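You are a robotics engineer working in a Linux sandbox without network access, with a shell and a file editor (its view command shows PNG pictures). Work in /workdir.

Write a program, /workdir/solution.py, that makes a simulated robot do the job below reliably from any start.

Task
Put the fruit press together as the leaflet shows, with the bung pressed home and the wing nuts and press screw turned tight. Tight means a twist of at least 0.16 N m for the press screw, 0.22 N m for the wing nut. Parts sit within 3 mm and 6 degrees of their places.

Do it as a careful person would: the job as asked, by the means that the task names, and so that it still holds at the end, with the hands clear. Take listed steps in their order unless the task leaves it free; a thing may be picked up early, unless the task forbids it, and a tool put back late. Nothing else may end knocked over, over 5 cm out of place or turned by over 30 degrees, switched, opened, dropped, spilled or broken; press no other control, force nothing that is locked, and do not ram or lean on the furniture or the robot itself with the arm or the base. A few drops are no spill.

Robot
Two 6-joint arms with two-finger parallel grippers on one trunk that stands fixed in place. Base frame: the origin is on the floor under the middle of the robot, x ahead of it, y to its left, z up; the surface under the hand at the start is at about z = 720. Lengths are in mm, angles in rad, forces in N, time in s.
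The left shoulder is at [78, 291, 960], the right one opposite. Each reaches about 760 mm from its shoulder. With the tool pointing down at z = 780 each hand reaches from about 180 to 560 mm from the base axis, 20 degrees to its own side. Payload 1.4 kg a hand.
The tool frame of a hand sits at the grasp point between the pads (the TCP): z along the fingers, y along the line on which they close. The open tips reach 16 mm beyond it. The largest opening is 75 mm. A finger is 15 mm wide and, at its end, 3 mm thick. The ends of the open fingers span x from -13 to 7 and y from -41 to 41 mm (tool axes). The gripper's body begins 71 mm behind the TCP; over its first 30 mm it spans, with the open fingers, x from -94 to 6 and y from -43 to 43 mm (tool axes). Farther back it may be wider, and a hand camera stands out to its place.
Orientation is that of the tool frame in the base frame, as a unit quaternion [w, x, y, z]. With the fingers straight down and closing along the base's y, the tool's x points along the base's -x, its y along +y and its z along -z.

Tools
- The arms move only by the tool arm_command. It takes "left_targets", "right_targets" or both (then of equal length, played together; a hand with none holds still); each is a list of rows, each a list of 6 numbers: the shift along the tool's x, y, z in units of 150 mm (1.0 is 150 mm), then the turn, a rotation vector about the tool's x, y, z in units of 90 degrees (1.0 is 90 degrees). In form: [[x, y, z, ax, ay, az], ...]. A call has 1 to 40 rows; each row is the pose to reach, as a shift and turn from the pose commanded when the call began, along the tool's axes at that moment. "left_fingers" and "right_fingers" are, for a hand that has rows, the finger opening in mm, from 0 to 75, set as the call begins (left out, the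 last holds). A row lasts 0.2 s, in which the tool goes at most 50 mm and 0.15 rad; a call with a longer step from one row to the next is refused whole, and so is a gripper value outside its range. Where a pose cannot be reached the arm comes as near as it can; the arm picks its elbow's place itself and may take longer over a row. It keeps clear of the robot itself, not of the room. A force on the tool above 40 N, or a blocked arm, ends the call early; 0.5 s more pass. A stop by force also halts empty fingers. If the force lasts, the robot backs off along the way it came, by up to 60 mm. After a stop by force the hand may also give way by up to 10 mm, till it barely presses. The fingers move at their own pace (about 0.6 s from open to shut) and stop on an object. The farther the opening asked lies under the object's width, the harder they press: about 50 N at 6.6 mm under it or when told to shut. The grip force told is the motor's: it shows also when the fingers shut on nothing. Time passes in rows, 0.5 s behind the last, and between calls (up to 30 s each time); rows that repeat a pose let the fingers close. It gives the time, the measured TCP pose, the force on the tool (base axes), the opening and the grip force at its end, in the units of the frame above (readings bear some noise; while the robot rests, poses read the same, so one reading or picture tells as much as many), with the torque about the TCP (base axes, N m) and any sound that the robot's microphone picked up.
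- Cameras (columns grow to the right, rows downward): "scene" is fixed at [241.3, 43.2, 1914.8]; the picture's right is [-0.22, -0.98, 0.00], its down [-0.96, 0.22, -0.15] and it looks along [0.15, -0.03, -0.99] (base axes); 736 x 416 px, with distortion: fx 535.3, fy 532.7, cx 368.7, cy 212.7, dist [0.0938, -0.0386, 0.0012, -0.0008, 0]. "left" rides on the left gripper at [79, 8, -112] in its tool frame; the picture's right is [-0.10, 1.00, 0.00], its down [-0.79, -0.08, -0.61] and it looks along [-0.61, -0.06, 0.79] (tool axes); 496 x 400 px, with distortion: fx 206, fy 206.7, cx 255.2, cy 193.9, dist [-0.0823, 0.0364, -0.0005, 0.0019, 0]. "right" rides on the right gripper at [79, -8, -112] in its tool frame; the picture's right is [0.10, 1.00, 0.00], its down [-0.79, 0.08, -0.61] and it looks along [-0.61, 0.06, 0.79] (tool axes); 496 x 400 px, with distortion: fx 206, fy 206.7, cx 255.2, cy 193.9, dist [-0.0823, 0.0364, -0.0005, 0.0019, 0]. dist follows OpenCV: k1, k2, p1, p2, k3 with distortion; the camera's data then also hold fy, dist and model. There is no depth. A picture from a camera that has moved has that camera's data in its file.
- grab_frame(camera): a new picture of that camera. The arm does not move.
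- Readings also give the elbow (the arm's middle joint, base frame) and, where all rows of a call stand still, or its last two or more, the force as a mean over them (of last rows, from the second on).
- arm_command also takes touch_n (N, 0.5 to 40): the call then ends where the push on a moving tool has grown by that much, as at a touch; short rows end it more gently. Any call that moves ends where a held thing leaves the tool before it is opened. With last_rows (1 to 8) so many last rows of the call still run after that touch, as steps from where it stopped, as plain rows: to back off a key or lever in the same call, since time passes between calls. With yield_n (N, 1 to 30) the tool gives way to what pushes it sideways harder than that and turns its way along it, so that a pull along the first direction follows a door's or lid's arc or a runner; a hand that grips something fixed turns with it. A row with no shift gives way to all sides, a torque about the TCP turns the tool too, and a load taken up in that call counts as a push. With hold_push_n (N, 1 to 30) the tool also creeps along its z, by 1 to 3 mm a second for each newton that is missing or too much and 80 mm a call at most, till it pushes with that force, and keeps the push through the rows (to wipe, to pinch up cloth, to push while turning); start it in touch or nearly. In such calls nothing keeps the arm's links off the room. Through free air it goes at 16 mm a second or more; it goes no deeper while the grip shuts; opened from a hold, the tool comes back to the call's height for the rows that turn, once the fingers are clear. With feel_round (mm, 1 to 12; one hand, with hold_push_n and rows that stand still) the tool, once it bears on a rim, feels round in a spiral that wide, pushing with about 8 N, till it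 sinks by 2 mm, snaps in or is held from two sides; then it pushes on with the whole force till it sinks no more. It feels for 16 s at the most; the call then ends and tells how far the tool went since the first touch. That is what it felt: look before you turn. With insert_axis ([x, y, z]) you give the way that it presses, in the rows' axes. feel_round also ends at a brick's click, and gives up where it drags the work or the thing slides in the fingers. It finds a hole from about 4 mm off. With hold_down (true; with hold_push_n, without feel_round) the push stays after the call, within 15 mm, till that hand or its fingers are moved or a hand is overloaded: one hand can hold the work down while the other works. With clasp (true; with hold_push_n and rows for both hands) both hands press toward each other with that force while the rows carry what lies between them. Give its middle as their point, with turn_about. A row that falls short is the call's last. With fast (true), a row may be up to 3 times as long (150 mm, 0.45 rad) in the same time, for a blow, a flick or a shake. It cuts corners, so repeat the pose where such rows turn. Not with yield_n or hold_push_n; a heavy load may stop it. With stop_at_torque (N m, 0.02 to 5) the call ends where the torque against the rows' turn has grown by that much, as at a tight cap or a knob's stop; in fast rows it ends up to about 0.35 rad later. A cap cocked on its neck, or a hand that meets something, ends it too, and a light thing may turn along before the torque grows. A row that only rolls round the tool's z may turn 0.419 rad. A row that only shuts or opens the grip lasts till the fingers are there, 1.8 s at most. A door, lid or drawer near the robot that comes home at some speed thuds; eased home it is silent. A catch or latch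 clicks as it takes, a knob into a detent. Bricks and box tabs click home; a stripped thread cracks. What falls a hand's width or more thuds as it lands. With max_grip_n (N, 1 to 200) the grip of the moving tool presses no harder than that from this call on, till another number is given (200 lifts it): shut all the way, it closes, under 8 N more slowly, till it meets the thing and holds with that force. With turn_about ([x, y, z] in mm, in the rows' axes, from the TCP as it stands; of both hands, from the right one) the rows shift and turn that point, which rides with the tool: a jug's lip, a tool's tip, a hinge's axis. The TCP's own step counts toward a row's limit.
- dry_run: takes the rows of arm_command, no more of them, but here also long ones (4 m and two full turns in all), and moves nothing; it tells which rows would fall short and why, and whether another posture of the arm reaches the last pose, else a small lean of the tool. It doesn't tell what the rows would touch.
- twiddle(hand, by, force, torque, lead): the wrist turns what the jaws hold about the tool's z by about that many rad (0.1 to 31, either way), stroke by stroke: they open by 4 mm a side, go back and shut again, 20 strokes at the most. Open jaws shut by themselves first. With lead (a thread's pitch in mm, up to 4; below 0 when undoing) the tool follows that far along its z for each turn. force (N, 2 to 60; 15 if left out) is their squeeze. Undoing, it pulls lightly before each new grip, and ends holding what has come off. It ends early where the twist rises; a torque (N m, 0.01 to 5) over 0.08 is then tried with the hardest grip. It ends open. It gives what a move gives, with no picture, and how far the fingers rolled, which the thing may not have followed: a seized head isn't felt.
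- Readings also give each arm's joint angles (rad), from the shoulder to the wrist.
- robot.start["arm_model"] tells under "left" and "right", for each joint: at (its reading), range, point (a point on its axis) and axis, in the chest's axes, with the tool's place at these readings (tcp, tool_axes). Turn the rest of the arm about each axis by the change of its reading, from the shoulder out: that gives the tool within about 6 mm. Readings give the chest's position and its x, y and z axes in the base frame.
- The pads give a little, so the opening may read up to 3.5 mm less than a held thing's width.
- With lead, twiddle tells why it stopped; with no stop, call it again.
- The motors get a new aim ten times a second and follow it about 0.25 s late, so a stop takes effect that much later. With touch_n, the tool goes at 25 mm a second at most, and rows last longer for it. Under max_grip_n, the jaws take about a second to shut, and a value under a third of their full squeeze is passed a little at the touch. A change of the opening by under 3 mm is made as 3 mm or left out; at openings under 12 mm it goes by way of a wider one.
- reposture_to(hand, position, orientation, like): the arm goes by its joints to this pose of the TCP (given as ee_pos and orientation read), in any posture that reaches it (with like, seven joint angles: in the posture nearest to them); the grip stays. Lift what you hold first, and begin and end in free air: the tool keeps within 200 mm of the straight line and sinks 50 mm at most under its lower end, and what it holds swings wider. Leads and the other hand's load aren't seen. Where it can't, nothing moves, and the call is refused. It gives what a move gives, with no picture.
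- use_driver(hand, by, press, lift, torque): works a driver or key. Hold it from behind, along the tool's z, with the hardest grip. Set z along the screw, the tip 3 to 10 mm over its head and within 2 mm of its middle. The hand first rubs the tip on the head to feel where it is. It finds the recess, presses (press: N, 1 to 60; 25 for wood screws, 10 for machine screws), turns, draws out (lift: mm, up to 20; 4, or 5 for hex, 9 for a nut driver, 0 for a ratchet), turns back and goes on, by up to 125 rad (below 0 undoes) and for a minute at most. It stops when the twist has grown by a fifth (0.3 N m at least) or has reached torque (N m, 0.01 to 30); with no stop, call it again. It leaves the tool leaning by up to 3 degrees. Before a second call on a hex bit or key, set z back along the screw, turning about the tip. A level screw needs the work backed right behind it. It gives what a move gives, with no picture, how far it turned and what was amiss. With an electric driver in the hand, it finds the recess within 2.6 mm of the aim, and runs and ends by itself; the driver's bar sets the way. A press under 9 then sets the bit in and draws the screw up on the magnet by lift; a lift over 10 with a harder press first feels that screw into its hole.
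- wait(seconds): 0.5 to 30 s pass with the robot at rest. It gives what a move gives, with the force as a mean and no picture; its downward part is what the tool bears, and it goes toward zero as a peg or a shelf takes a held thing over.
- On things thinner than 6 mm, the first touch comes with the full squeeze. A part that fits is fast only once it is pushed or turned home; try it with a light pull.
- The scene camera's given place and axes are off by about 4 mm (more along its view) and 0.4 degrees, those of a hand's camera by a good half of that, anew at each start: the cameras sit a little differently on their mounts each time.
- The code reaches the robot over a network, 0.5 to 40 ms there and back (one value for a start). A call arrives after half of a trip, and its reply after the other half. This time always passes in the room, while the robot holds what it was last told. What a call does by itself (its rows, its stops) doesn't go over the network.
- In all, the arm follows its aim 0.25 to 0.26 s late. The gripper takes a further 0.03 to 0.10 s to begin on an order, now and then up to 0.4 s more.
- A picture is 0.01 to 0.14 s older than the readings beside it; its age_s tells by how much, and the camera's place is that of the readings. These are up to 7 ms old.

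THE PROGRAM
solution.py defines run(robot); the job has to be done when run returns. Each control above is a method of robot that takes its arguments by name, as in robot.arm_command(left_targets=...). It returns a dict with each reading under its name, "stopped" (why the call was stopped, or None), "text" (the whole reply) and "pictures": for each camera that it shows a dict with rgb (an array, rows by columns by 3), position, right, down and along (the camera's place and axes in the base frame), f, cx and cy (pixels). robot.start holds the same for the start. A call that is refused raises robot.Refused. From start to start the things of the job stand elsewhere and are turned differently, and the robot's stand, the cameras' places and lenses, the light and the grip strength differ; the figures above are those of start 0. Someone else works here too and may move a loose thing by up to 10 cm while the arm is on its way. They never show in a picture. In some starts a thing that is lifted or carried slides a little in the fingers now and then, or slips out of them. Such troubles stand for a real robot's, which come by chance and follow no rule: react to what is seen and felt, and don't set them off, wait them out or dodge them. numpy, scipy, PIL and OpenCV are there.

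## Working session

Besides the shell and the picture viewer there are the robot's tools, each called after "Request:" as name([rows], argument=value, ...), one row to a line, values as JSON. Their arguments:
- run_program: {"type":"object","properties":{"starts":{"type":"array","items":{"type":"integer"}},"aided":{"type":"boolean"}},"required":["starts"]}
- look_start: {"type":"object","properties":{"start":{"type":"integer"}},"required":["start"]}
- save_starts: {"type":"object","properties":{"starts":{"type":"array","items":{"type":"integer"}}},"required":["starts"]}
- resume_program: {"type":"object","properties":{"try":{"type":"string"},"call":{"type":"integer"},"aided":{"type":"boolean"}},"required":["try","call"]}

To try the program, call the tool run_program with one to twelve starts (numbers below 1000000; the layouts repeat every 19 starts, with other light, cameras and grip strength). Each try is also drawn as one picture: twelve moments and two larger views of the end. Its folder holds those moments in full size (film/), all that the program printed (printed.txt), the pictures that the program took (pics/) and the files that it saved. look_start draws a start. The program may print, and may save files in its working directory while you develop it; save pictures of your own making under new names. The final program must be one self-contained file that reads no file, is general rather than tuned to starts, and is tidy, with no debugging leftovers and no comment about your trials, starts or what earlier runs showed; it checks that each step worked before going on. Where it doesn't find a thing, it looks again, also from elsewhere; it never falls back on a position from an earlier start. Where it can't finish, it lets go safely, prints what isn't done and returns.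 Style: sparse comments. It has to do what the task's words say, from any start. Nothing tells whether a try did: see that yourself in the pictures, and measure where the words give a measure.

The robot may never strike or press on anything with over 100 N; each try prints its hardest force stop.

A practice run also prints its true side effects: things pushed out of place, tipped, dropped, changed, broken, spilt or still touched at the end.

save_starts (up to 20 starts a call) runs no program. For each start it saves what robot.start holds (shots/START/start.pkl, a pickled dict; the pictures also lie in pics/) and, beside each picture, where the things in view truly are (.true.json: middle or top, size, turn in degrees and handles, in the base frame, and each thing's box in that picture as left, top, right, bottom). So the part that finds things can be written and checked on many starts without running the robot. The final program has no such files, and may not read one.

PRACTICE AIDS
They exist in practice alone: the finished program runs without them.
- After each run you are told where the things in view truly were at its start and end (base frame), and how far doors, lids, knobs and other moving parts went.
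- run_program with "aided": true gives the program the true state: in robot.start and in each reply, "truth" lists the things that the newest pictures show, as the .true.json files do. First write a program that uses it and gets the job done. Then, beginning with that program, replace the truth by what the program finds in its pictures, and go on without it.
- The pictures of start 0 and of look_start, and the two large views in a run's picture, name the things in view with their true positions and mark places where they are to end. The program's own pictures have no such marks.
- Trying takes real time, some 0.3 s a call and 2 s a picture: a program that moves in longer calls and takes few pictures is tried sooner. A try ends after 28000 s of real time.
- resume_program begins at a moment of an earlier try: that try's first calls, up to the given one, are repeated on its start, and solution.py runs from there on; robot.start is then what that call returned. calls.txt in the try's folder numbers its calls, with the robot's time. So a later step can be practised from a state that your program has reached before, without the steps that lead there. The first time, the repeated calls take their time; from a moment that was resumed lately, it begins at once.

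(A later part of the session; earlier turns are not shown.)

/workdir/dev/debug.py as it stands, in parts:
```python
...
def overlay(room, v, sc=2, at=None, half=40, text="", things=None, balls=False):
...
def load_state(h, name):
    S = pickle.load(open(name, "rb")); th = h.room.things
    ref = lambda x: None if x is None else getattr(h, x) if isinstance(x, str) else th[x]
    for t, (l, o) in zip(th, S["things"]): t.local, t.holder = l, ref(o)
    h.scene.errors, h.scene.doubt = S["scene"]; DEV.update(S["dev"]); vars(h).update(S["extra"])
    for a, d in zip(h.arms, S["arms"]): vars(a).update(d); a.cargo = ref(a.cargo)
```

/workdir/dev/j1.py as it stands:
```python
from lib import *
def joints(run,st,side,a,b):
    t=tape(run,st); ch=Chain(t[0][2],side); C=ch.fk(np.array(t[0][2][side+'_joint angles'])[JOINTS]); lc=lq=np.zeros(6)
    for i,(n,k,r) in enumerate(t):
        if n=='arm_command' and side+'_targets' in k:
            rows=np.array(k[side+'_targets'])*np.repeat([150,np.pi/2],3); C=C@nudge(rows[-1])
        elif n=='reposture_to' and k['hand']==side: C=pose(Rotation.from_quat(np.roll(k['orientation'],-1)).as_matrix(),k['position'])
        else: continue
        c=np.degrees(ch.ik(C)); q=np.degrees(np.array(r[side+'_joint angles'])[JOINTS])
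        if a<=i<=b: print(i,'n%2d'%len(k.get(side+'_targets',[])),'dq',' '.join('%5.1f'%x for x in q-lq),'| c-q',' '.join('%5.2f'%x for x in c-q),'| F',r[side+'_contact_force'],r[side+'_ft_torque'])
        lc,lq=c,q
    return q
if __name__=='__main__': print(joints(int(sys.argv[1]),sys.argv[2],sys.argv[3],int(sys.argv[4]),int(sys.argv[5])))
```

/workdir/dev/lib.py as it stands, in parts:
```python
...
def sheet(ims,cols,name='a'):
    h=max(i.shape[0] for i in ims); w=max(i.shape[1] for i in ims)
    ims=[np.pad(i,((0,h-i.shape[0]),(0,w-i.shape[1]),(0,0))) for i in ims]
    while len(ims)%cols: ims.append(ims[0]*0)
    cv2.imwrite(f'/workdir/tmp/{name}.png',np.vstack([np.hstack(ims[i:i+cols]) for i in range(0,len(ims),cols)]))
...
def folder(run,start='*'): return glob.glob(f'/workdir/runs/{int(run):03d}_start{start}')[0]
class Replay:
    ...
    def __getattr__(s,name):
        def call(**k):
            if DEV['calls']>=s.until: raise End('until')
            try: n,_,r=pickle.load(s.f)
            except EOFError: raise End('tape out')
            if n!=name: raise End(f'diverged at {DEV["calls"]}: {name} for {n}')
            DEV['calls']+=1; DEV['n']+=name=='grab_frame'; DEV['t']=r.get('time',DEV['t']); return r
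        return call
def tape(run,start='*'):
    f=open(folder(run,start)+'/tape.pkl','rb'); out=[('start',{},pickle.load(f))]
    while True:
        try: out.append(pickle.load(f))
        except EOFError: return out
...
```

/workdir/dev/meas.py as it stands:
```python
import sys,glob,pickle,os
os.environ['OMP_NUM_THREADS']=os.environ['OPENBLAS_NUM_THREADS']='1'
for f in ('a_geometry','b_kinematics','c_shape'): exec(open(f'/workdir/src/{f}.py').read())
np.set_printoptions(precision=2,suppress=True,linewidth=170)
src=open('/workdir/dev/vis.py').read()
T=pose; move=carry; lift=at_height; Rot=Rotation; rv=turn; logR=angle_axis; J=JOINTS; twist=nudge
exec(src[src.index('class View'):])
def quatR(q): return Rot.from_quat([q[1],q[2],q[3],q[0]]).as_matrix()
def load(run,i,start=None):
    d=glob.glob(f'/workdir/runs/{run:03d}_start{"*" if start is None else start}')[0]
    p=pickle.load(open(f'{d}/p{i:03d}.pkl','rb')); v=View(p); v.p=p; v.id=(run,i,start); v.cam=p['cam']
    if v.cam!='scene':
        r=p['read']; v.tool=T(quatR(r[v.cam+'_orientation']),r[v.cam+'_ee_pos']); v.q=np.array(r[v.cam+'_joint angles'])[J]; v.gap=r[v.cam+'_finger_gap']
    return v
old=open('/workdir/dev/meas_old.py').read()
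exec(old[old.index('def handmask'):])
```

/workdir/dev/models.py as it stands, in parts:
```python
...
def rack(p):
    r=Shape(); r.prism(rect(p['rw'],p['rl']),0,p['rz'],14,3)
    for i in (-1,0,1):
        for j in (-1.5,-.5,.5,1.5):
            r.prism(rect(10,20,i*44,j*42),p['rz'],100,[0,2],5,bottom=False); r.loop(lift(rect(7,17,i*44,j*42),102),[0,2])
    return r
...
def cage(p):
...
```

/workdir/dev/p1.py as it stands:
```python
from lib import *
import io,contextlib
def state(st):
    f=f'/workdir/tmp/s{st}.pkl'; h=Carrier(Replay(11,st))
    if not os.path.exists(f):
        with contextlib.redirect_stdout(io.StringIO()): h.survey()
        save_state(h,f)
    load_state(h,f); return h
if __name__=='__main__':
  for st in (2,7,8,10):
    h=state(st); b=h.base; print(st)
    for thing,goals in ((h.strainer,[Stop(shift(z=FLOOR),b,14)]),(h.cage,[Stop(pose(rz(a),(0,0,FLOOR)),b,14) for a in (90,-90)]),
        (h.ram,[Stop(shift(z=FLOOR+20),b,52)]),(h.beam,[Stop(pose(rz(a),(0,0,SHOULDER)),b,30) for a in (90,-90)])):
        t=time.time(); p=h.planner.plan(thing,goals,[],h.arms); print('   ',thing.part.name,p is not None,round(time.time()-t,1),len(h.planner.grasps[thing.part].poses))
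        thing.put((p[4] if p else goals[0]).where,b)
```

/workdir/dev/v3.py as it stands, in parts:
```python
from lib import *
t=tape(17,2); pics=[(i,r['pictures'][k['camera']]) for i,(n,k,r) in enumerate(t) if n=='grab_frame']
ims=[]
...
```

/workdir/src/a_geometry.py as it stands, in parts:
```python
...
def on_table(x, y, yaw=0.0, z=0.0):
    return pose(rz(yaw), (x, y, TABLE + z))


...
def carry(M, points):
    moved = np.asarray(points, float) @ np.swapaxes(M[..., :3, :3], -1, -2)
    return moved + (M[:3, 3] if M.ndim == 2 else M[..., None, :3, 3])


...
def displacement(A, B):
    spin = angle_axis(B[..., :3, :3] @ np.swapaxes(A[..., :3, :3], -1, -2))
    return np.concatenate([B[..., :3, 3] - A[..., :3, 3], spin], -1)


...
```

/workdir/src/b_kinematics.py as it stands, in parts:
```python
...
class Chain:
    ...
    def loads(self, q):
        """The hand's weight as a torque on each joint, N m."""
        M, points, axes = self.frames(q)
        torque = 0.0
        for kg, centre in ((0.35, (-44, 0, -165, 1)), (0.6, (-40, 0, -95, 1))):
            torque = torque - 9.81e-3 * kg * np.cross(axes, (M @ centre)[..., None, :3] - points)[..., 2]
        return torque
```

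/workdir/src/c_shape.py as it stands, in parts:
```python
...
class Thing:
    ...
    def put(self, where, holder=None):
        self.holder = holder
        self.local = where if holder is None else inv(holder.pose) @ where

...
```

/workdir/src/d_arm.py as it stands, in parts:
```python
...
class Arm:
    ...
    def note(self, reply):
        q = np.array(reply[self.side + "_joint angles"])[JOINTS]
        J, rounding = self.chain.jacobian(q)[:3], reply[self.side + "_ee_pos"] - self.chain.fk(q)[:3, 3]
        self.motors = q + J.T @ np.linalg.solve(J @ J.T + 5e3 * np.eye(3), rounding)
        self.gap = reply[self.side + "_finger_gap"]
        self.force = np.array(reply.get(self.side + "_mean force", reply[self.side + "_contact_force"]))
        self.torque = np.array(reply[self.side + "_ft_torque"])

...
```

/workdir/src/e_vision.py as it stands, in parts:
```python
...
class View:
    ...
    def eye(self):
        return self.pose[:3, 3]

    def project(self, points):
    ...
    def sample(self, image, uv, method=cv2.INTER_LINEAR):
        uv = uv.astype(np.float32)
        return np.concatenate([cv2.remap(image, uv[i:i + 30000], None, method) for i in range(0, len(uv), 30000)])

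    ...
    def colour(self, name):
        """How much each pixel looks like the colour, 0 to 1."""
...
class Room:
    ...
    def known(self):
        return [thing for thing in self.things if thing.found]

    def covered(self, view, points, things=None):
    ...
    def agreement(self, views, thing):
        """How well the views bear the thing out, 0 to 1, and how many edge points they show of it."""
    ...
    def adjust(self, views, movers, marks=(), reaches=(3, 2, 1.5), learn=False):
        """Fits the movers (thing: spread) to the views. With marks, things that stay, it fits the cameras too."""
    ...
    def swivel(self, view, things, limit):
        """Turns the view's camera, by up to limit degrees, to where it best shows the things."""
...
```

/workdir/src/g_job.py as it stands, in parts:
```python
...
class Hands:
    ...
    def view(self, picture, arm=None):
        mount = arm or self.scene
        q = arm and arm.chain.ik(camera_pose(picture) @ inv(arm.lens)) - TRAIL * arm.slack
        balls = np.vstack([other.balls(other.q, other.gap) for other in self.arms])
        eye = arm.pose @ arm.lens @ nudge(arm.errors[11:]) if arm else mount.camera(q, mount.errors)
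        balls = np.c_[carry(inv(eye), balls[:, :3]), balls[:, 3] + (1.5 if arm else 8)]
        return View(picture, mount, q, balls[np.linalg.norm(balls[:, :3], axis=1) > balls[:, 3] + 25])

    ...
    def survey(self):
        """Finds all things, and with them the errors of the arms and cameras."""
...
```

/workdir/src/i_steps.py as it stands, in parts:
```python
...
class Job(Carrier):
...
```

View /workdir/tmp/a.png

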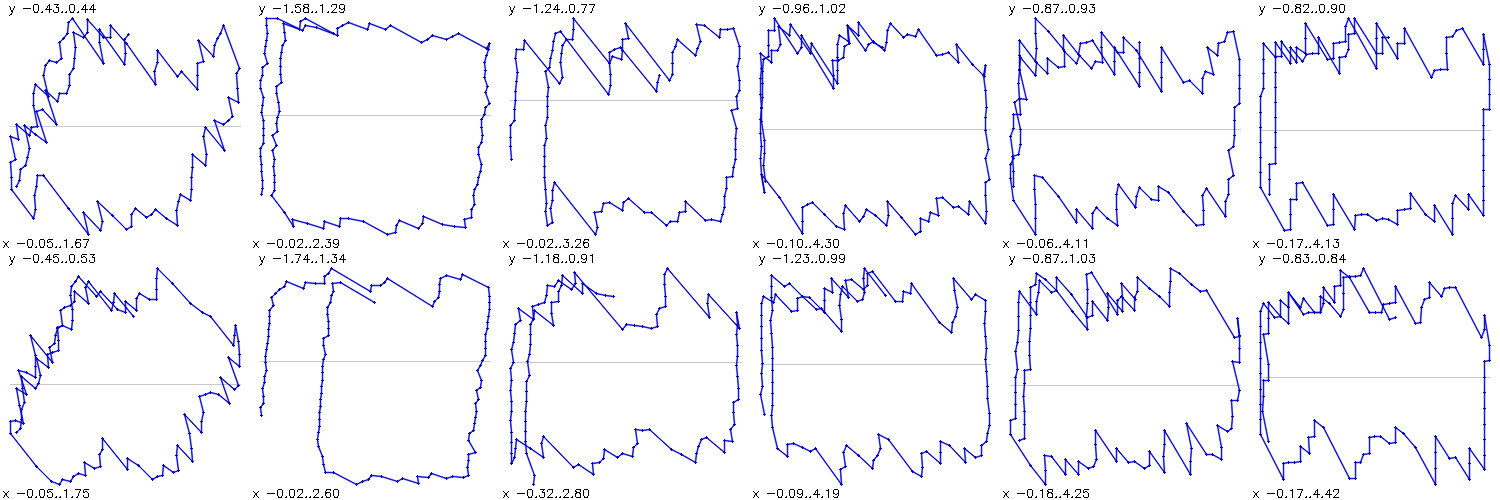

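```bash
cd /workdir; W=190 ./L 17 2 'SLOT' | head -12; python3 -c "
import cv2
a=cv2.imread('runs/017_start2/o038.jpg'); cv2.imwrite('tmp/a.png',cv2.resize(a,None,fx=.67,fy=.67,interpolation=cv2.INTER_AREA))"
```

```text
152/37 240 SLOT 45.01
152/37 240 plan stave 3.10 carries 1 right tilts (hd -0 tilt 45) (hd 45 tilt 45) width 20 to [526.7 99.3 754.2 yaw 45.0 slant 0.0]
155/38 249   spot stave[576.3 -174.9 724.0 yaw 0.1 slant 0.5] 0.05
155/38 249 FAILED the stave is not where it was
157/40 249 FIND stave[?]
157/40 249   try stave[611.4 -171.6 725.0 yaw 3.9 slant 90.0] 0.24
157/40 249   try stave[582.0 -171.4 725.0 yaw 1.7 slant 90.0] 0.37
157/40 249   try stave[652.4 -81.4 730.0 yaw 14.6 slant 90.0] 0.28
157/40 249   try stave[640.2 -149.5 730.0 yaw 16.2 slant 90.0] 0.46
157/40 249   try stave[575.2 -174.9 730.0 yaw 90.3 slant 90.0] 0.27
157/40 249 FIND stave[640.2 -149.5 730.0 yaw 16.2 slant 90.0]
157/40 249 SLOT 45.01
```

View /workdir/tmp/a.png

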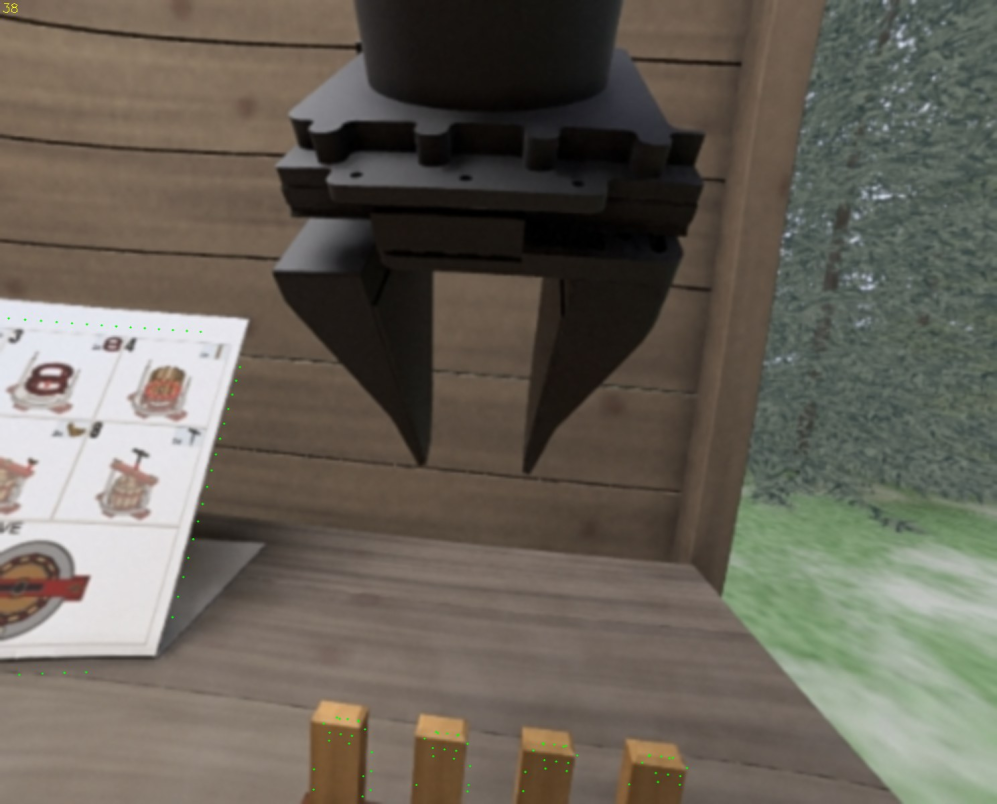

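```bash
cd /workdir; W=200 ./L 17 2 '.' 'SURVEY' | head -60; cat dev/r1.py
```

```text
25/11 40   try base[488.0 62.1 720.0 yaw 0.3 slant 0.0] 0.53
25/11 40   try base[329.4 289.1 720.0 yaw -160.5 slant 0.0] 0.13
25/11 40   try base[272.4 366.9 720.0 yaw 28.6 slant 0.0] 0.17
25/11 40   try base[364.1 291.1 720.0 yaw -67.3 slant 0.0] 0.19
25/11 40   try base[743.0 140.5 720.0 yaw -135.5 slant 0.0] 0.17
25/11 40   try rack[534.8 -192.8 720.0 yaw 0.3 slant 0.0] 0.86
25/11 40   try basket cage[504.4 387.8 720.0 yaw 6.3 slant 0.0] 0.61
25/11 40   try basket cage[242.8 45.6 720.0 yaw 57.0 slant 0.0] 0.16
25/11 40   try basket cage[308.1 -1.4 720.0 yaw 14.8 slant 0.0] 0.15
25/11 40   try basket cage[298.3 117.1 720.0 yaw 74.1 slant 0.0] 0.18
25/11 40   try basket cage[247.3 102.8 720.0 yaw 131.9 slant 0.0] 0.17
25/11 40   try cross beam[276.2 48.5 720.0 yaw 92.2 slant 0.0] 0.92
25/11 40   try press ram[395.3 135.8 720.0 yaw 0.2 slant 0.0] 0.77
25/11 40   try strainer disc[345.8 331.6 720.0 yaw -0.8 slant 0.0] 0.84
25/11 40   try block[384.8 -268.7 720.0 yaw 1.1 slant 0.0] 0.76
25/11 40   align left 0.67 [[  0.58   0.89   0.59   0.92   0.72   0.84   0.  ] [278.    62.   324.   145.    96.    94.     0.  ]]
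25/11 40   align left 0.70 [[  0.62   0.89   0.57   0.93   0.78   0.79   0.69] [275.    65.   101.   140.    93.    94.     7.  ]]
25/11 40   align left 0.65 [[  0.6    0.86   0.66   0.85   0.76   0.     0.76] [265.    75.   238.    20.    91.     0.    38.  ]]
25/11 40   align left 0.69 [[  0.62   0.9    0.     0.86   0.7    0.     0.76] [244.    47.     0.   140.    92.     0.    53.  ]]
25/11 40   align left 0.67 [[  0.68   0.88   0.59   0.     0.58   0.     0.82] [271.    70.    62.     0.    10.     0.    54.  ]]
25/11 40   align right 0.66 [[  0.66   0.91   0.56   0.85   0.82   0.86   0.54] [279.    84.   273.    26.    74.    59.    14.  ]]
25/11 40   align right 0.66 [[  0.7    0.88   0.6    0.     0.77   0.87   0.  ] [287.    39.   299.     0.    80.    43.     0.  ]]
25/11 40   align right 0.69 [[  0.68   0.9    0.53   0.81   0.81   0.78   0.  ] [201.    34.   104.   148.    79.    95.     0.  ]]
25/11 40   align right 0.75 [[  0.67   0.93   0.24   0.9    0.81   0.     0.82] [229.    66.     1.   148.    81.     0.    46.  ]]
25/11 40   align right 0.71 [[  0.67   0.87   0.58   0.86   0.78   0.     0.75] [265.    66.    27.   108.    64.     0.    47.  ]]
25/11 40 leaflet leaflet[663.6 267.8 720.0 yaw 8.2 slant 0.0] (np.float64(0.5275262694635188), 507)
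25/11 40   try rack[532.6 -110.2 720.7 yaw 0.2 slant 0.0] 0.39
25/11 40   try rack[534.1 -151.5 719.3 yaw 0.2 slant 0.0] 0.29
25/11 40   try rack[534.3 -192.9 719.2 yaw -0.1 slant 0.0] 0.40
25/11 40   try rack[531.1 -151.2 719.1 yaw 0.2 slant 0.0] 0.10
25/11 40   try rack[533.3 -278.2 720.1 yaw 0.3 slant 0.0] 0.15
25/11 40   try rack[534.7 -192.9 720.1 yaw 0.0 slant 0.0] 0.40
25/11 40   try basket cage[506.6 386.8 719.8 yaw 5.6 slant 0.0] 0.52
25/11 40   try basket cage[596.1 319.3 720.0 yaw 101.8 slant 0.0] 0.15
25/11 40   try basket cage[414.4 451.6 720.0 yaw 122.8 slant 0.0] 0.11
25/11 40   try basket cage[448.8 311.6 719.9 yaw 9.0 slant 0.0] 0.12
25/11 40   try basket cage[560.0 461.1 720.0 yaw 39.2 slant 0.0] 0.13
25/11 40   try cross beam[275.5 48.3 720.2 yaw 91.9 slant 0.0] 0.92
25/11 40   try press ram[395.6 134.9 720.0 yaw 0.2 slant 0.0] 0.65
25/11 40   try strainer disc[346.8 331.3 720.0 yaw 0.0 slant 0.0] 0.85
25/11 40   try block[382.7 -270.4 719.8 yaw -0.1 slant 0.0] 0.85
25/11 40   try wing nut[418.0 -87.5 728.7 yaw 111.0 slant 90.0] 0.55
25/11 40   try wing nut[422.8 -84.4 719.8 yaw 76.0 slant 0.0] 0.28
25/11 40   try wing nut[439.2 -373.1 728.6 yaw -117.9 slant 90.0] 0.57
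25/11 40   try wing nut[433.3 -354.9 720.2 yaw 59.6 slant 0.0] 0.26
25/11 40   try wing nut[611.8 -200.1 720.0 yaw 75.4 slant 0.0] 0.23
25/11 40   try wing nut[418.0 -87.5 728.7 yaw 111.0 slant 90.0] 0.55
25/11 40   try wing nut[422.8 -84.4 719.8 yaw 76.0 slant 0.0] 0.28
25/11 40   try wing nut[611.8 -200.1 720.0 yaw 75.4 slant 0.0] 0.23
25/11 40   try wing nut[563.5 -188.7 720.0 yaw 47.5 slant 0.0] 0.26
25/11 40   try wing nut[608.6 -218.8 728.6 yaw -152.5 slant 90.0] 0.27
25/11 40   try bung[302.0 -311.9 729.0 yaw -66.5 slant 90.0] 0.58
25/11 40   try bung[245.7 -346.4 729.0 yaw 95.5 slant 90.0] 0.15
25/11 40   try bung[400.6 -455.1 728.8 yaw -6.3 slant 90.0] 0.15
25/11 40 SURVEY base[487.1 59.7 720.2 yaw 0.0 slant 0.0] rack[?] basket cage[506.5 385.9 719.6 yaw 5.6 slant 0.0] cross beam[274.8 47.5 720.3 yaw 91.9 slant 0.0] press ram[395.0 134.1 719.9 yaw 0.1 sl
  left [ 2.48  5.31 -1.04  0.17 -0.65  0.4   0.13  0.07  2.46 -2.18  2.27  0.17 -0.95 -0.89 -0.08 -0.1  -0.09]
  right [ 6.12  0.98 -3.57 -0.09 -1.44  0.14  0.13  0.13  3.2  -1.2  -6.02 -3.9  -0.4   3.67  0.13  0.08  0.09]
27/13 40   try rack[533.1 -136.6 720.0 yaw 14.2 slant 0.0] 0.26
27/13 40 FIND rack[?]
27/13 40   try rack[517.8 -168.3 719.9 yaw 133.6 slant 0.0] 0.07
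from lib import *
for st in sys.argv[2:]:
    t=time.time(); h=Hands(Replay(sys.argv[1],st))
    try: h.survey()
    except (End,Failed) as e: print(e)
    print('time',time.time()-t)
```

```bash
cd /workdir/dev; cat k2.py k3.py k4.py; cat ../exp/data1.py
```

```text
from k1 import *
from scipy.optimize import minimize
def groups(k,d):
    C=d['read']; M,pts,ax=k.frames(d['q']); Rt=C[:3,:3].T; p=C[:3,3]; q=d['q']
    def rot(a,o): return np.r_[Rt@np.cross(a,p-o),Rt@a]*np.pi/180
    def tr(a): return np.r_[Rt@a,0,0,0]
    J=[rot(ax[j],pts[j]) for j in range(6)]; tau=k.loads(q); G={}
    I=np.eye(6); G['camp']=list(I[:3]); G['camr']=list(I[3:]*np.pi/180)
    for j in range(6):
        G[f'off{j}']=[J[j]]
        if j: G[f'comp{j}']=[J[j]*tau[j]]
        G[f'gain{j}']=[J[j]*(q[j]-[0,.5,1.5,.6,1.57,0][j])]
        G[f'dir{j}']=[J[j]*np.clip((d['c'][j]-q[j])/.008,-1,1)]
        if j>2: G[f'sg{j}']=[J[j]*np.tanh(tau[j]/.05)]
        G[f'sin{j}']=[J[j]*np.sin(2*q[j]),J[j]*np.cos(2*q[j])]
    G['basep']=[tr(a) for a in np.eye(3)]; G['baser']=[rot(a,pts[0]) for a in np.eye(3)[:2]]
    for j in (1,2,3): 
        u=unit(pts[j+1]-pts[j]-((pts[j+1]-pts[j])@ax[1])*ax[1]); G[f'len{j}']=[tr(u)]
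    for j in (1,2,3,4,5):
        u=unit(np.cross(ax[j],[.3,.5,.8])); 
        F=k.frames(q)
    for j in (1,2,3):
        u=unit(pts[j+1]-pts[j]-((pts[j+1]-pts[j])@ax[1])*ax[1]); G[f'tw{j}']=[rot(u,pts[j]),rot(np.cross(u,ax[1]),pts[j])]
    return G,J
S=[]
for s in starts:
    for h in ('left','right'):
        L=data(s,h); k=CH[s,h]
        if len(L)<9: continue
        g=[groups(k,d) for d in L]; names=list(g[0][0])
        A={n:np.vstack([np.array(x[0][n]).T for x in g]) for n in names}
        y=np.concatenate([offset(inv(d['read'])@d['pose']) for d in L])
        # one relinearisation
        from scipy.linalg import block_diag
        N=block_diag(*[d['cov'] for d in L])
        NJ=[block_diag(*[np.outer(x[1][j],x[1][j]) for x in g]) for j in range(6)]
        S.append((A,y,N,NJ,(s,h)))
shared=[n for n in names if n[:4] in('comp','gain') or n[:2] in ('di','sg','le','of')]
def cov(x,s):
    A,y,N,NJ,_=s
    return sum(np.exp(2*a)*A[n]@A[n].T for a,n in zip(x,names))+np.exp(2*x[-7])*N+sum(np.exp(2*a)*n for a,n in zip(x[-6:],NJ))
def nll(x,show=False):
    Ki=[np.linalg.inv(cov(x,s)) for s in S]; B=[np.hstack([s[0][n] for n in shared]) for s in S]
    H=sum(b.T@k@b for b,k in zip(B,Ki))+np.eye(len(shared))*.25; m=np.linalg.solve(H,sum(b.T@k@s[1] for b,k,s in zip(B,Ki,S)))
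    v=0; g=np.zeros(len(x))
    for s,k,b in zip(S,Ki,B):
        r=s[1]-b@m; al=k@r; v+=.5*r@al-.5*np.linalg.slogdet(k)[1]; Q=k-np.outer(al,al)
        parts=[s[0][n]@s[0][n].T for n in names]+[s[2]]+s[3]
        g+=np.array([(Q*p).sum() for p in parts])*np.exp(2*x)
    if show: print({n:(round(a,2),round(e,2)) for n,a,e in zip(shared,m.tolist(),np.sqrt(np.diag(np.linalg.inv(H))).tolist())})
    return v,g
x=np.r_[np.zeros(len(names))-1,1,[-2]*6]
r=minimize(nll,x,jac=True,method='L-BFGS-B',bounds=[(-6,3)]*len(x),options=dict(maxiter=80)); print(r.fun)
print({n:round(float(np.exp(a)),2) for n,a in zip(names+['N']+list('123456'),r.x)}); nll(r.x,True)
from k1 import *
X=[];Y=[];Q=[]
for s in starts:
    for i in range(1,29):
        p=pickle.load(open(f'/workdir/runs/008_start{s}/p{i:03d}.pkl','rb')); h=p['cam']; r=p['read']; k=CH[s,h]
        q=np.array(r[h+'_joint angles'])[JOINTS]; J=k.jacobian(q); J[:3]/=1000
        X.append(p['cmd'][h]-q); Y.append(J.T@np.r_[r[h+'_contact_force'],r[h+'_ft_torque']]); Q.append(k.loads(q))
X=np.array(X);Y=np.array(Y);Q=np.array(Q)
for j in range(6):
    A=np.c_[X[:,j],np.ones(len(X)),Q[:,j]]; c=np.linalg.lstsq(A,Y[:,j],rcond=None)[0]
    print(j,c,'res',np.std(Y[:,j]-A@c).round(3),'std',Y[:,j].std().round(3),np.degrees(np.percentile(X[:,j],[2,15,35,50,65,85,98])),'load',Q[:,j].min().round(2),Q[:,j].max().round(2))
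k=CH[3,'left']; print(k.zero,'\n',np.degrees(k.limits),'\n',k.points,'\n',k.axes,'\n',k.tool); print(r.keys()); print(r['text'])
for s in (2,4,5):
  for h in ('left','right'):
    k=CH[s,h]; M,p,a=k.frames(np.array([0,0,0,0,np.pi/2,0])); print(s,h,p.round(1).tolist(),M[:3,3],a.round(3).tolist() if s==2 else '')
from meas import *
import time
st=pickle.load(open('/workdir/runs/008_start3/start.pkl','rb'))
for h in ('left','right'):
    k=Chain(st,h); print(k.shoulder,k.lead,k.links,k.crook,k.neck,k.wrist,np.degrees(k.limits[0]))
    q=np.random.default_rng(0).uniform([-1,0,.6,-1,.6,-2],[1,1.2,2,1.4,2.5,2],(50000,6)); M=k.fk(q); t=time.time(); r=k.ik(M); print(time.time()-t)
    print(np.degrees(np.percentile(np.abs(r-q),[50,90,99],axis=0)), np.percentile(np.abs(k.fk(r)-M)[:,:3,3],[50,90,99]))
def run(robot):
    b=B(robot); pickle.dump(robot.start,open('start.pkl','wb'))
    rng=np.random.default_rng(int(abs(robot.start['left_ee_pos'][1])*10))
    S={'left':1,'right':-1}
    def park(h): b.go(h,[230,S[h]*520,1010],pointing(S[h]*10,5))
    park('left'); park('right'); b.pic('scene')
    for h,g in S.items():
        for p,y,t in (([340,g*400,1000],0,0),([480,g*350,1020],0,25),([480,g*150,1020],-g*20,28),([340,g*150,1000],0,0),([340,g*20,980],-g*30,5)):
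            if b.go(h,p,pointing(y,t),**{h+'_fingers':75}): b.pic(h)
        k=b.k[h]; n=0
        while n<9:
            y=-g*25+rng.uniform(-95,95); t=rng.uniform(-10,50); R=pointing(y,t)@rx(rng.uniform(-20,20))
            cam=R@[79,0,-112]; look=R@unit(np.array([-.33,0,.95]))
            tgt=np.array([rng.uniform(470,540),rng.uniform(-150,120),790]); p=tgt-look*rng.uniform(230,380)-cam
            q,e=k.ik(pose(R,p))
            if e>.5 or k.margin(q)<.1: continue
            M=k.fk(b.c[h]+(q-b.c[h])*np.linspace(0,1,15)[:,None])
            low=min((M@[*x,1])[:,2].min() for x in ((0,0,16),(0,40,16),(0,-40,16),(100,0,-120),(-94,50,-48),(-94,-50,-48)))
            if low<940 or p[0]<280: continue
            b.jgo(h,q,**{h+'_fingers':(75,40,20,0)[n%4]},hold=3); b.pic(h); n+=1
        b.go(h,[400,g*200,1020],pointing(0,20)); park(h)
```

```bash
cd /workdir/dev; cat > v5.py <<'E'
from lib import *
import io,contextlib,lib
h=Job(Replay(17,2)); load_state(h,folder(17,2)+'/cage.pkl'); t=tape(17,2)
pics=[(i,k['camera'],r) for i,(n,k,r) in enumerate(t) if n=='grab_frame']
a=h.right; ims=[]
for n in (7,8,9,10,11,13,38,40):
    i,cam,r=pics[n-1]
    if cam!='right': continue
    for b in h.arms: b.note(r)
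    a.correction=np.eye(4); v=h.view(r['pictures'][cam],a); g=v.pose
    marks=[h.leaflet,h.base,h.rack,h.block,*h.staves,h.ram,h.beam]
    h.room.swivel(v,marks,3); h.room.adjust([v],{},marks,reaches=(4,3,2,1.5))
    print(n,np.degrees(v.q),a.chain.loads(v.q)[3:],'d',displacement(g,v.pose)*np.repeat([1,57.3],3),[round(h.room.agreement([v],m)[0],2) for m in marks[:4]+marks[12:16]])
    if n==38: ims.append(overlay(h.room,v,2))
print(r['pictures'][cam].keys(), pics[37][2]['pictures']['right'].get('age_s'))
sheet(ims,1)
E
python3 v5.py; python3 j1.py 17 2 right 150 156
```

```text
154 n18 dq  64.9  22.1  -4.3 -60.3  15.6  56.2 | c-q  0.33  1.07 -1.27 -0.87  0.64  0.86 | F [-2.9, -1.8, 0.2] [-0.01, 0.03, 0.05]
[ 16.39  27.22  87.32  19.02 102.62  17.99]Traceback (most recent call last):
  File "/workdir/dev/v5.py", line 9, in <module>
    for b in h.arms: b.note(r)
                     ~~~~~~^^^
  File "/workdir/src/d_arm.py", line 73, in note
    q = np.array(reply[self.side + "_joint angles"])[JOINTS]
                 ~~~~~^^^^^^^^^^^^^^^^^^^^^^^^^^^^^
KeyError: 'left_joint angles'
```

```bash
cd /workdir/dev; sed -i "s/^    for b in h.arms: b.note(r)/    for b in h.arms: b.note([x for m,k,x in t[:i] if m!='grab_frame'][-1])/" v5.py; python3 v5.py
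```

```text
7 [-16.55  14.85  83.38  82.43  90.4  -16.81] [-0.04 -0.01  0.  ] d [-2.21 -2.09  1.17  0.14  0.03 -0.35] [np.float64(0.46), np.float64(0.66), np.float64(0.91), np.float64(0.77), 0.0, 0.0, np.float64(0.34), np.float64(0.61)]
8 [ -5.36  22.07  71.25  67.18  78.86 -28.84] [0.35 0.07 0.  ] d [-2.85 -4.48 -0.22 -0.15  0.14 -0.47] [np.float64(0.7), np.float64(0.65), np.float64(0.91), np.float64(0.6), np.float64(0.76), np.float64(0.66), np.float64(0.63), np.float64(0.66)]
9 [23.26 17.22 80.13 83.18 90.36 42.88] [-0.03  0.01  0.  ] d [ 1.92  0.66  0.1  -0.07  0.22 -0.28] [np.float64(0.46), np.float64(0.67), np.float64(0.93), np.float64(0.82), np.float64(0.7), np.float64(0.57), np.float64(0.52), np.float64(0.47)]
10 [35.83 20.89 74.38 58.02 99.43 18.22] [ 0.48 -0.06  0.  ] d [ 0.11 -1.2  -0.72 -0.31  0.18 -0.33] [np.float64(0.64), np.float64(0.7), np.float64(0.89), 0.0, np.float64(0.68), np.float64(0.5), np.float64(0.67), np.float64(0.74)]
11 [ 44.32  25.2   70.69  79.87  87.16 -30.96] [ 0.06  0.01 -0.  ] d [ 1.71 -0.98  0.67 -0.32  0.06 -0.45] [np.float64(0.57), np.float64(0.68), np.float64(0.91), 0.0, np.float64(0.76), np.float64(0.6), 0.0, 0.0]
13 [-48.52   5.09  91.66  79.49  86.89 -38.27] [0.05 0.01 0.  ] d [-4.   -0.66  0.85  0.04  0.01 -0.2 ] [np.float64(0.55), np.float64(0.61), np.float64(0.8), np.float64(0.81), np.float64(0.59), np.float64(0.38), 0.0, 0.0]
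38 [ 16.54  27.31  87.17  18.94 102.67  17.97] [ 0.79 -0.06 -0.  ] d [-2.88 -4.45 -2.29 -0.14  0.17 -0.57] [np.float64(0.44), 0.0, 0.0, 0.0, np.float64(0.57), np.float64(0.64), np.float64(0.73), np.float64(0.68)]
40 [ 16.53  27.33  87.14  18.95 102.67  17.98] [ 0.79 -0.06 -0.  ] d [-2.97 -4.41 -2.34 -0.13  0.17 -0.58] [np.float64(0.44), 0.0, 0.0, 0.0, np.float64(0.56), np.float64(0.64), np.float64(0.72), np.float64(0.69)]
dict_keys(['position', 'right', 'down', 'along', 'f', 'cx', 'cy', 'fy', 'dist', 'model', 'age_s', 'rgb']) 0.039
```

```bash
cd /workdir; ls shots/12 shots/12/pics; python3 - <<'E'
import json,glob
for s in range(19):
    out={}
    for f in sorted(glob.glob(f'shots/{s}/pics/*.true.json')):
        d=json.load(open(f)); d=d if isinstance(d,list) else d.get('things',d)
        for t in d:
            if any(k in t['name'] for k in('nut','bung','screw')): out[(t['name'],tuple(t['middle'][:2]))]=[v for k,v in t.items() if 'turn' in k]
    print(s,[(k[0][:10],*map(round,k[1]),v) for k,v in out.items()])
E
cat dev/b1.py dev/t2.py dev/p3.py
```

```text
shots/12:
pics
start.pkl

shots/12/pics:
000_left.json
000_left.png
000_left.true.json
000_right.json
000_right.png
000_right.true.json
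000_scene.json
000_scene.png
000_scene.true.json
0 []
1 []
2 []
3 []
4 []
5 []
6 []
7 []
8 []
9 []
10 []
11 []
12 []
13 []
14 []
15 []
16 []
17 []
18 []
from lib import *
t=tape(14); h=Hands(Replay(14)); h.survey()
M,V=pickle.load(open(folder(14)+'/b.pkl','rb')); h.bung.put(M)
pics=[r['pictures'].get('right') for n,k,r in t if n=='grab_frame'][11:]
ims=[]; views=[]
for p,(P,_) in zip(pics,V):
    v=h.view(p,h.right); v.pose=P; views.append(v)
    ims.append(overlay(h.room,v,6,at=h.bung.middle,half=32,things=[]))
    ims.append(overlay(h.room,v,6,at=h.bung.middle,half=32,things=[h.bung]))
sheet(ims[::2]+ims[1::2],len(pics))
from lib import *
t=tape(13); h=Hands(Replay(13)); a=h.right
np.set_printoptions(precision=4)
for (n0,k0,r0),(n,k,r) in list(zip(t,t[1:]))[10:30]:
    if n=='grab_frame' and 'right' in r['pictures']:
        p=r['pictures']['right']; q=np.array(r0['right_joint angles'])[JOINTS]
        print(r0['right_ee_pos'],p['position'],p['along'], a.chain.fk(q)[:3,3]-r0['right_ee_pos'], ((a.chain.ik(camera_pose(p)@inv(a.lens))-q)*1000).round(1))
print({k:v for k,v in t[2][2].items() if k not in('pictures','text') and 'left' not in k}); print(list(r), list(p))
from p1 import *
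def setbase(h,y):
    d=shift(y=y-h.base.pose[1,3])
    for t in (h.base,h.rack,h.block): t.put(d@t.pose)
    for t in (h.bung,*h.nuts,h.ram,h.beam): t.local=None
    h.strainer.put(h.base.pose@shift(z=FLOOR),h.base); h.cage.put(h.base.pose@pose(rz(90),(0,0,FLOOR)),h.base)
if __name__=='__main__':
  for y in map(int,sys.argv[1:]):
    h=state(2); setbase(h,y); P=h.planner
    G=Grasps(h.staves[0].part,h.room,h.right); tilt=np.degrees(-np.arctan2(G.poses[:,2,0],-G.poses[:,2,2])).round()
    def show(s,stop,sp):
        out=''
        for arm in h.arms:
            tools=stop.where@G.poses; c=P.reach_cost(arm,tools,stop.rise); o=c<NO_WAY
            c[o]+=P.crowd_cost(arm,tools[o],G.widths[o]+sp,stop,[s]); c+=G.costs
            for w in (20,10):
                m=(c<NO_WAY)&(G.widths==w)
                out+=' | %s%s %4.0f..%3.0f %.1f'%(arm.side[0],'EF'[w==10],tilt[m].min(),tilt[m].max(),c[m].min()) if m.any() else ' |'+' '*17
        return out
    print('base',y)
    for s in h.staves[::1]: print(s.middle[:2].round(),show(s,Stop(s.pose),14))
    for s,S in zip(h.staves,SLOTS): s.put(h.cage.pose@S,h.cage)
    for s,S in zip(h.staves,SLOTS): print('%5.0f'%heading(s.pose[:3,0]),show(s,Stop(shift(z=8)@S,h.cage,64),6))
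```

```bash
cd /workdir/dev; cat > t3.py <<'E'
from lib import *
import io,contextlib
for run,st in ((17,2),(11,7),(11,8),(11,10)):
    h=Hands(Replay(run,st))
    with contextlib.redirect_stdout(io.StringIO()): V=h.survey()
    if not h.rack.found: h.rack.put(on_table(534.5,-193))
    for t in (h.rack,h.block,h.staves[0],h.ram):
        out=[]
        for v in V[1:]:
            sp=carry(t.pose,t.part.spots); sh=sp[~h.room.covered(v,sp,[o for o in h.room.known() if o is not t])]; v.colour('red')
            if len(sh)>12: out.append(np.median(v.sample(v.maps['tone'],v.project(sh)[None])[0],0))
        print(run,st,t.part.name,np.min(out,0),np.median(out,0),np.max(out,0))
E
python3 t3.py
```

```text
17 2 rack [-0.87  0.2   0.12] [-0.65  0.27  0.18] [-0.56  0.28  0.24]
17 2 block [-0.83  0.21  0.09] [-0.77  0.29  0.2 ] [-0.65  0.32  0.28]
17 2 stave [-0.58  0.17  0.28] [-0.36  0.19  0.34] [-0.06  0.25  0.41]
17 2 press ram [-0.7   0.21  0.33] [-0.39  0.23  0.38] [0.06 0.24 0.41]
11 7 rack [-0.82  0.17  0.09] [-0.68  0.25  0.22] [-0.51  0.3   0.27]
11 7 block [-1.07  0.1   0.03] [-0.73  0.25  0.2 ] [-0.17  0.31  0.28]
11 7 stave [-0.52  0.13  0.32] [-0.3   0.17  0.33] [-0.04  0.2   0.38]
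11 7 press ram [-0.53  0.21  0.37] [-0.46  0.23  0.39] [-0.23  0.24  0.43]
11 8 rack [-0.68  0.07  0.1 ] [-0.48  0.21  0.15] [-0.42  0.25  0.26]
11 8 block [-0.97  0.15  0.04] [-0.74  0.28  0.19] [-0.18  0.32  0.29]
11 8 stave [-0.68 -0.05 -0.07] [-0.52  0.11  0.01] [0.03 0.28 0.3 ]
11 8 press ram [-0.52  0.19  0.37] [-0.35  0.21  0.38] [-0.04  0.21  0.39]
11 10 rack [-0.72  0.02  0.02] [-0.59  0.21  0.15] [-0.32  0.24  0.21]
11 10 block [-1.02  0.23  0.13] [-0.8   0.27  0.18] [-0.58  0.33  0.33]
11 10 stave [-0.75 -0.02 -0.04] [-0.51  0.2   0.19] [-0.23  0.27  0.34]
11 10 press ram [-0.46  0.18  0.33] [-0.38  0.22  0.38] [-0.18  0.25  0.46]
```

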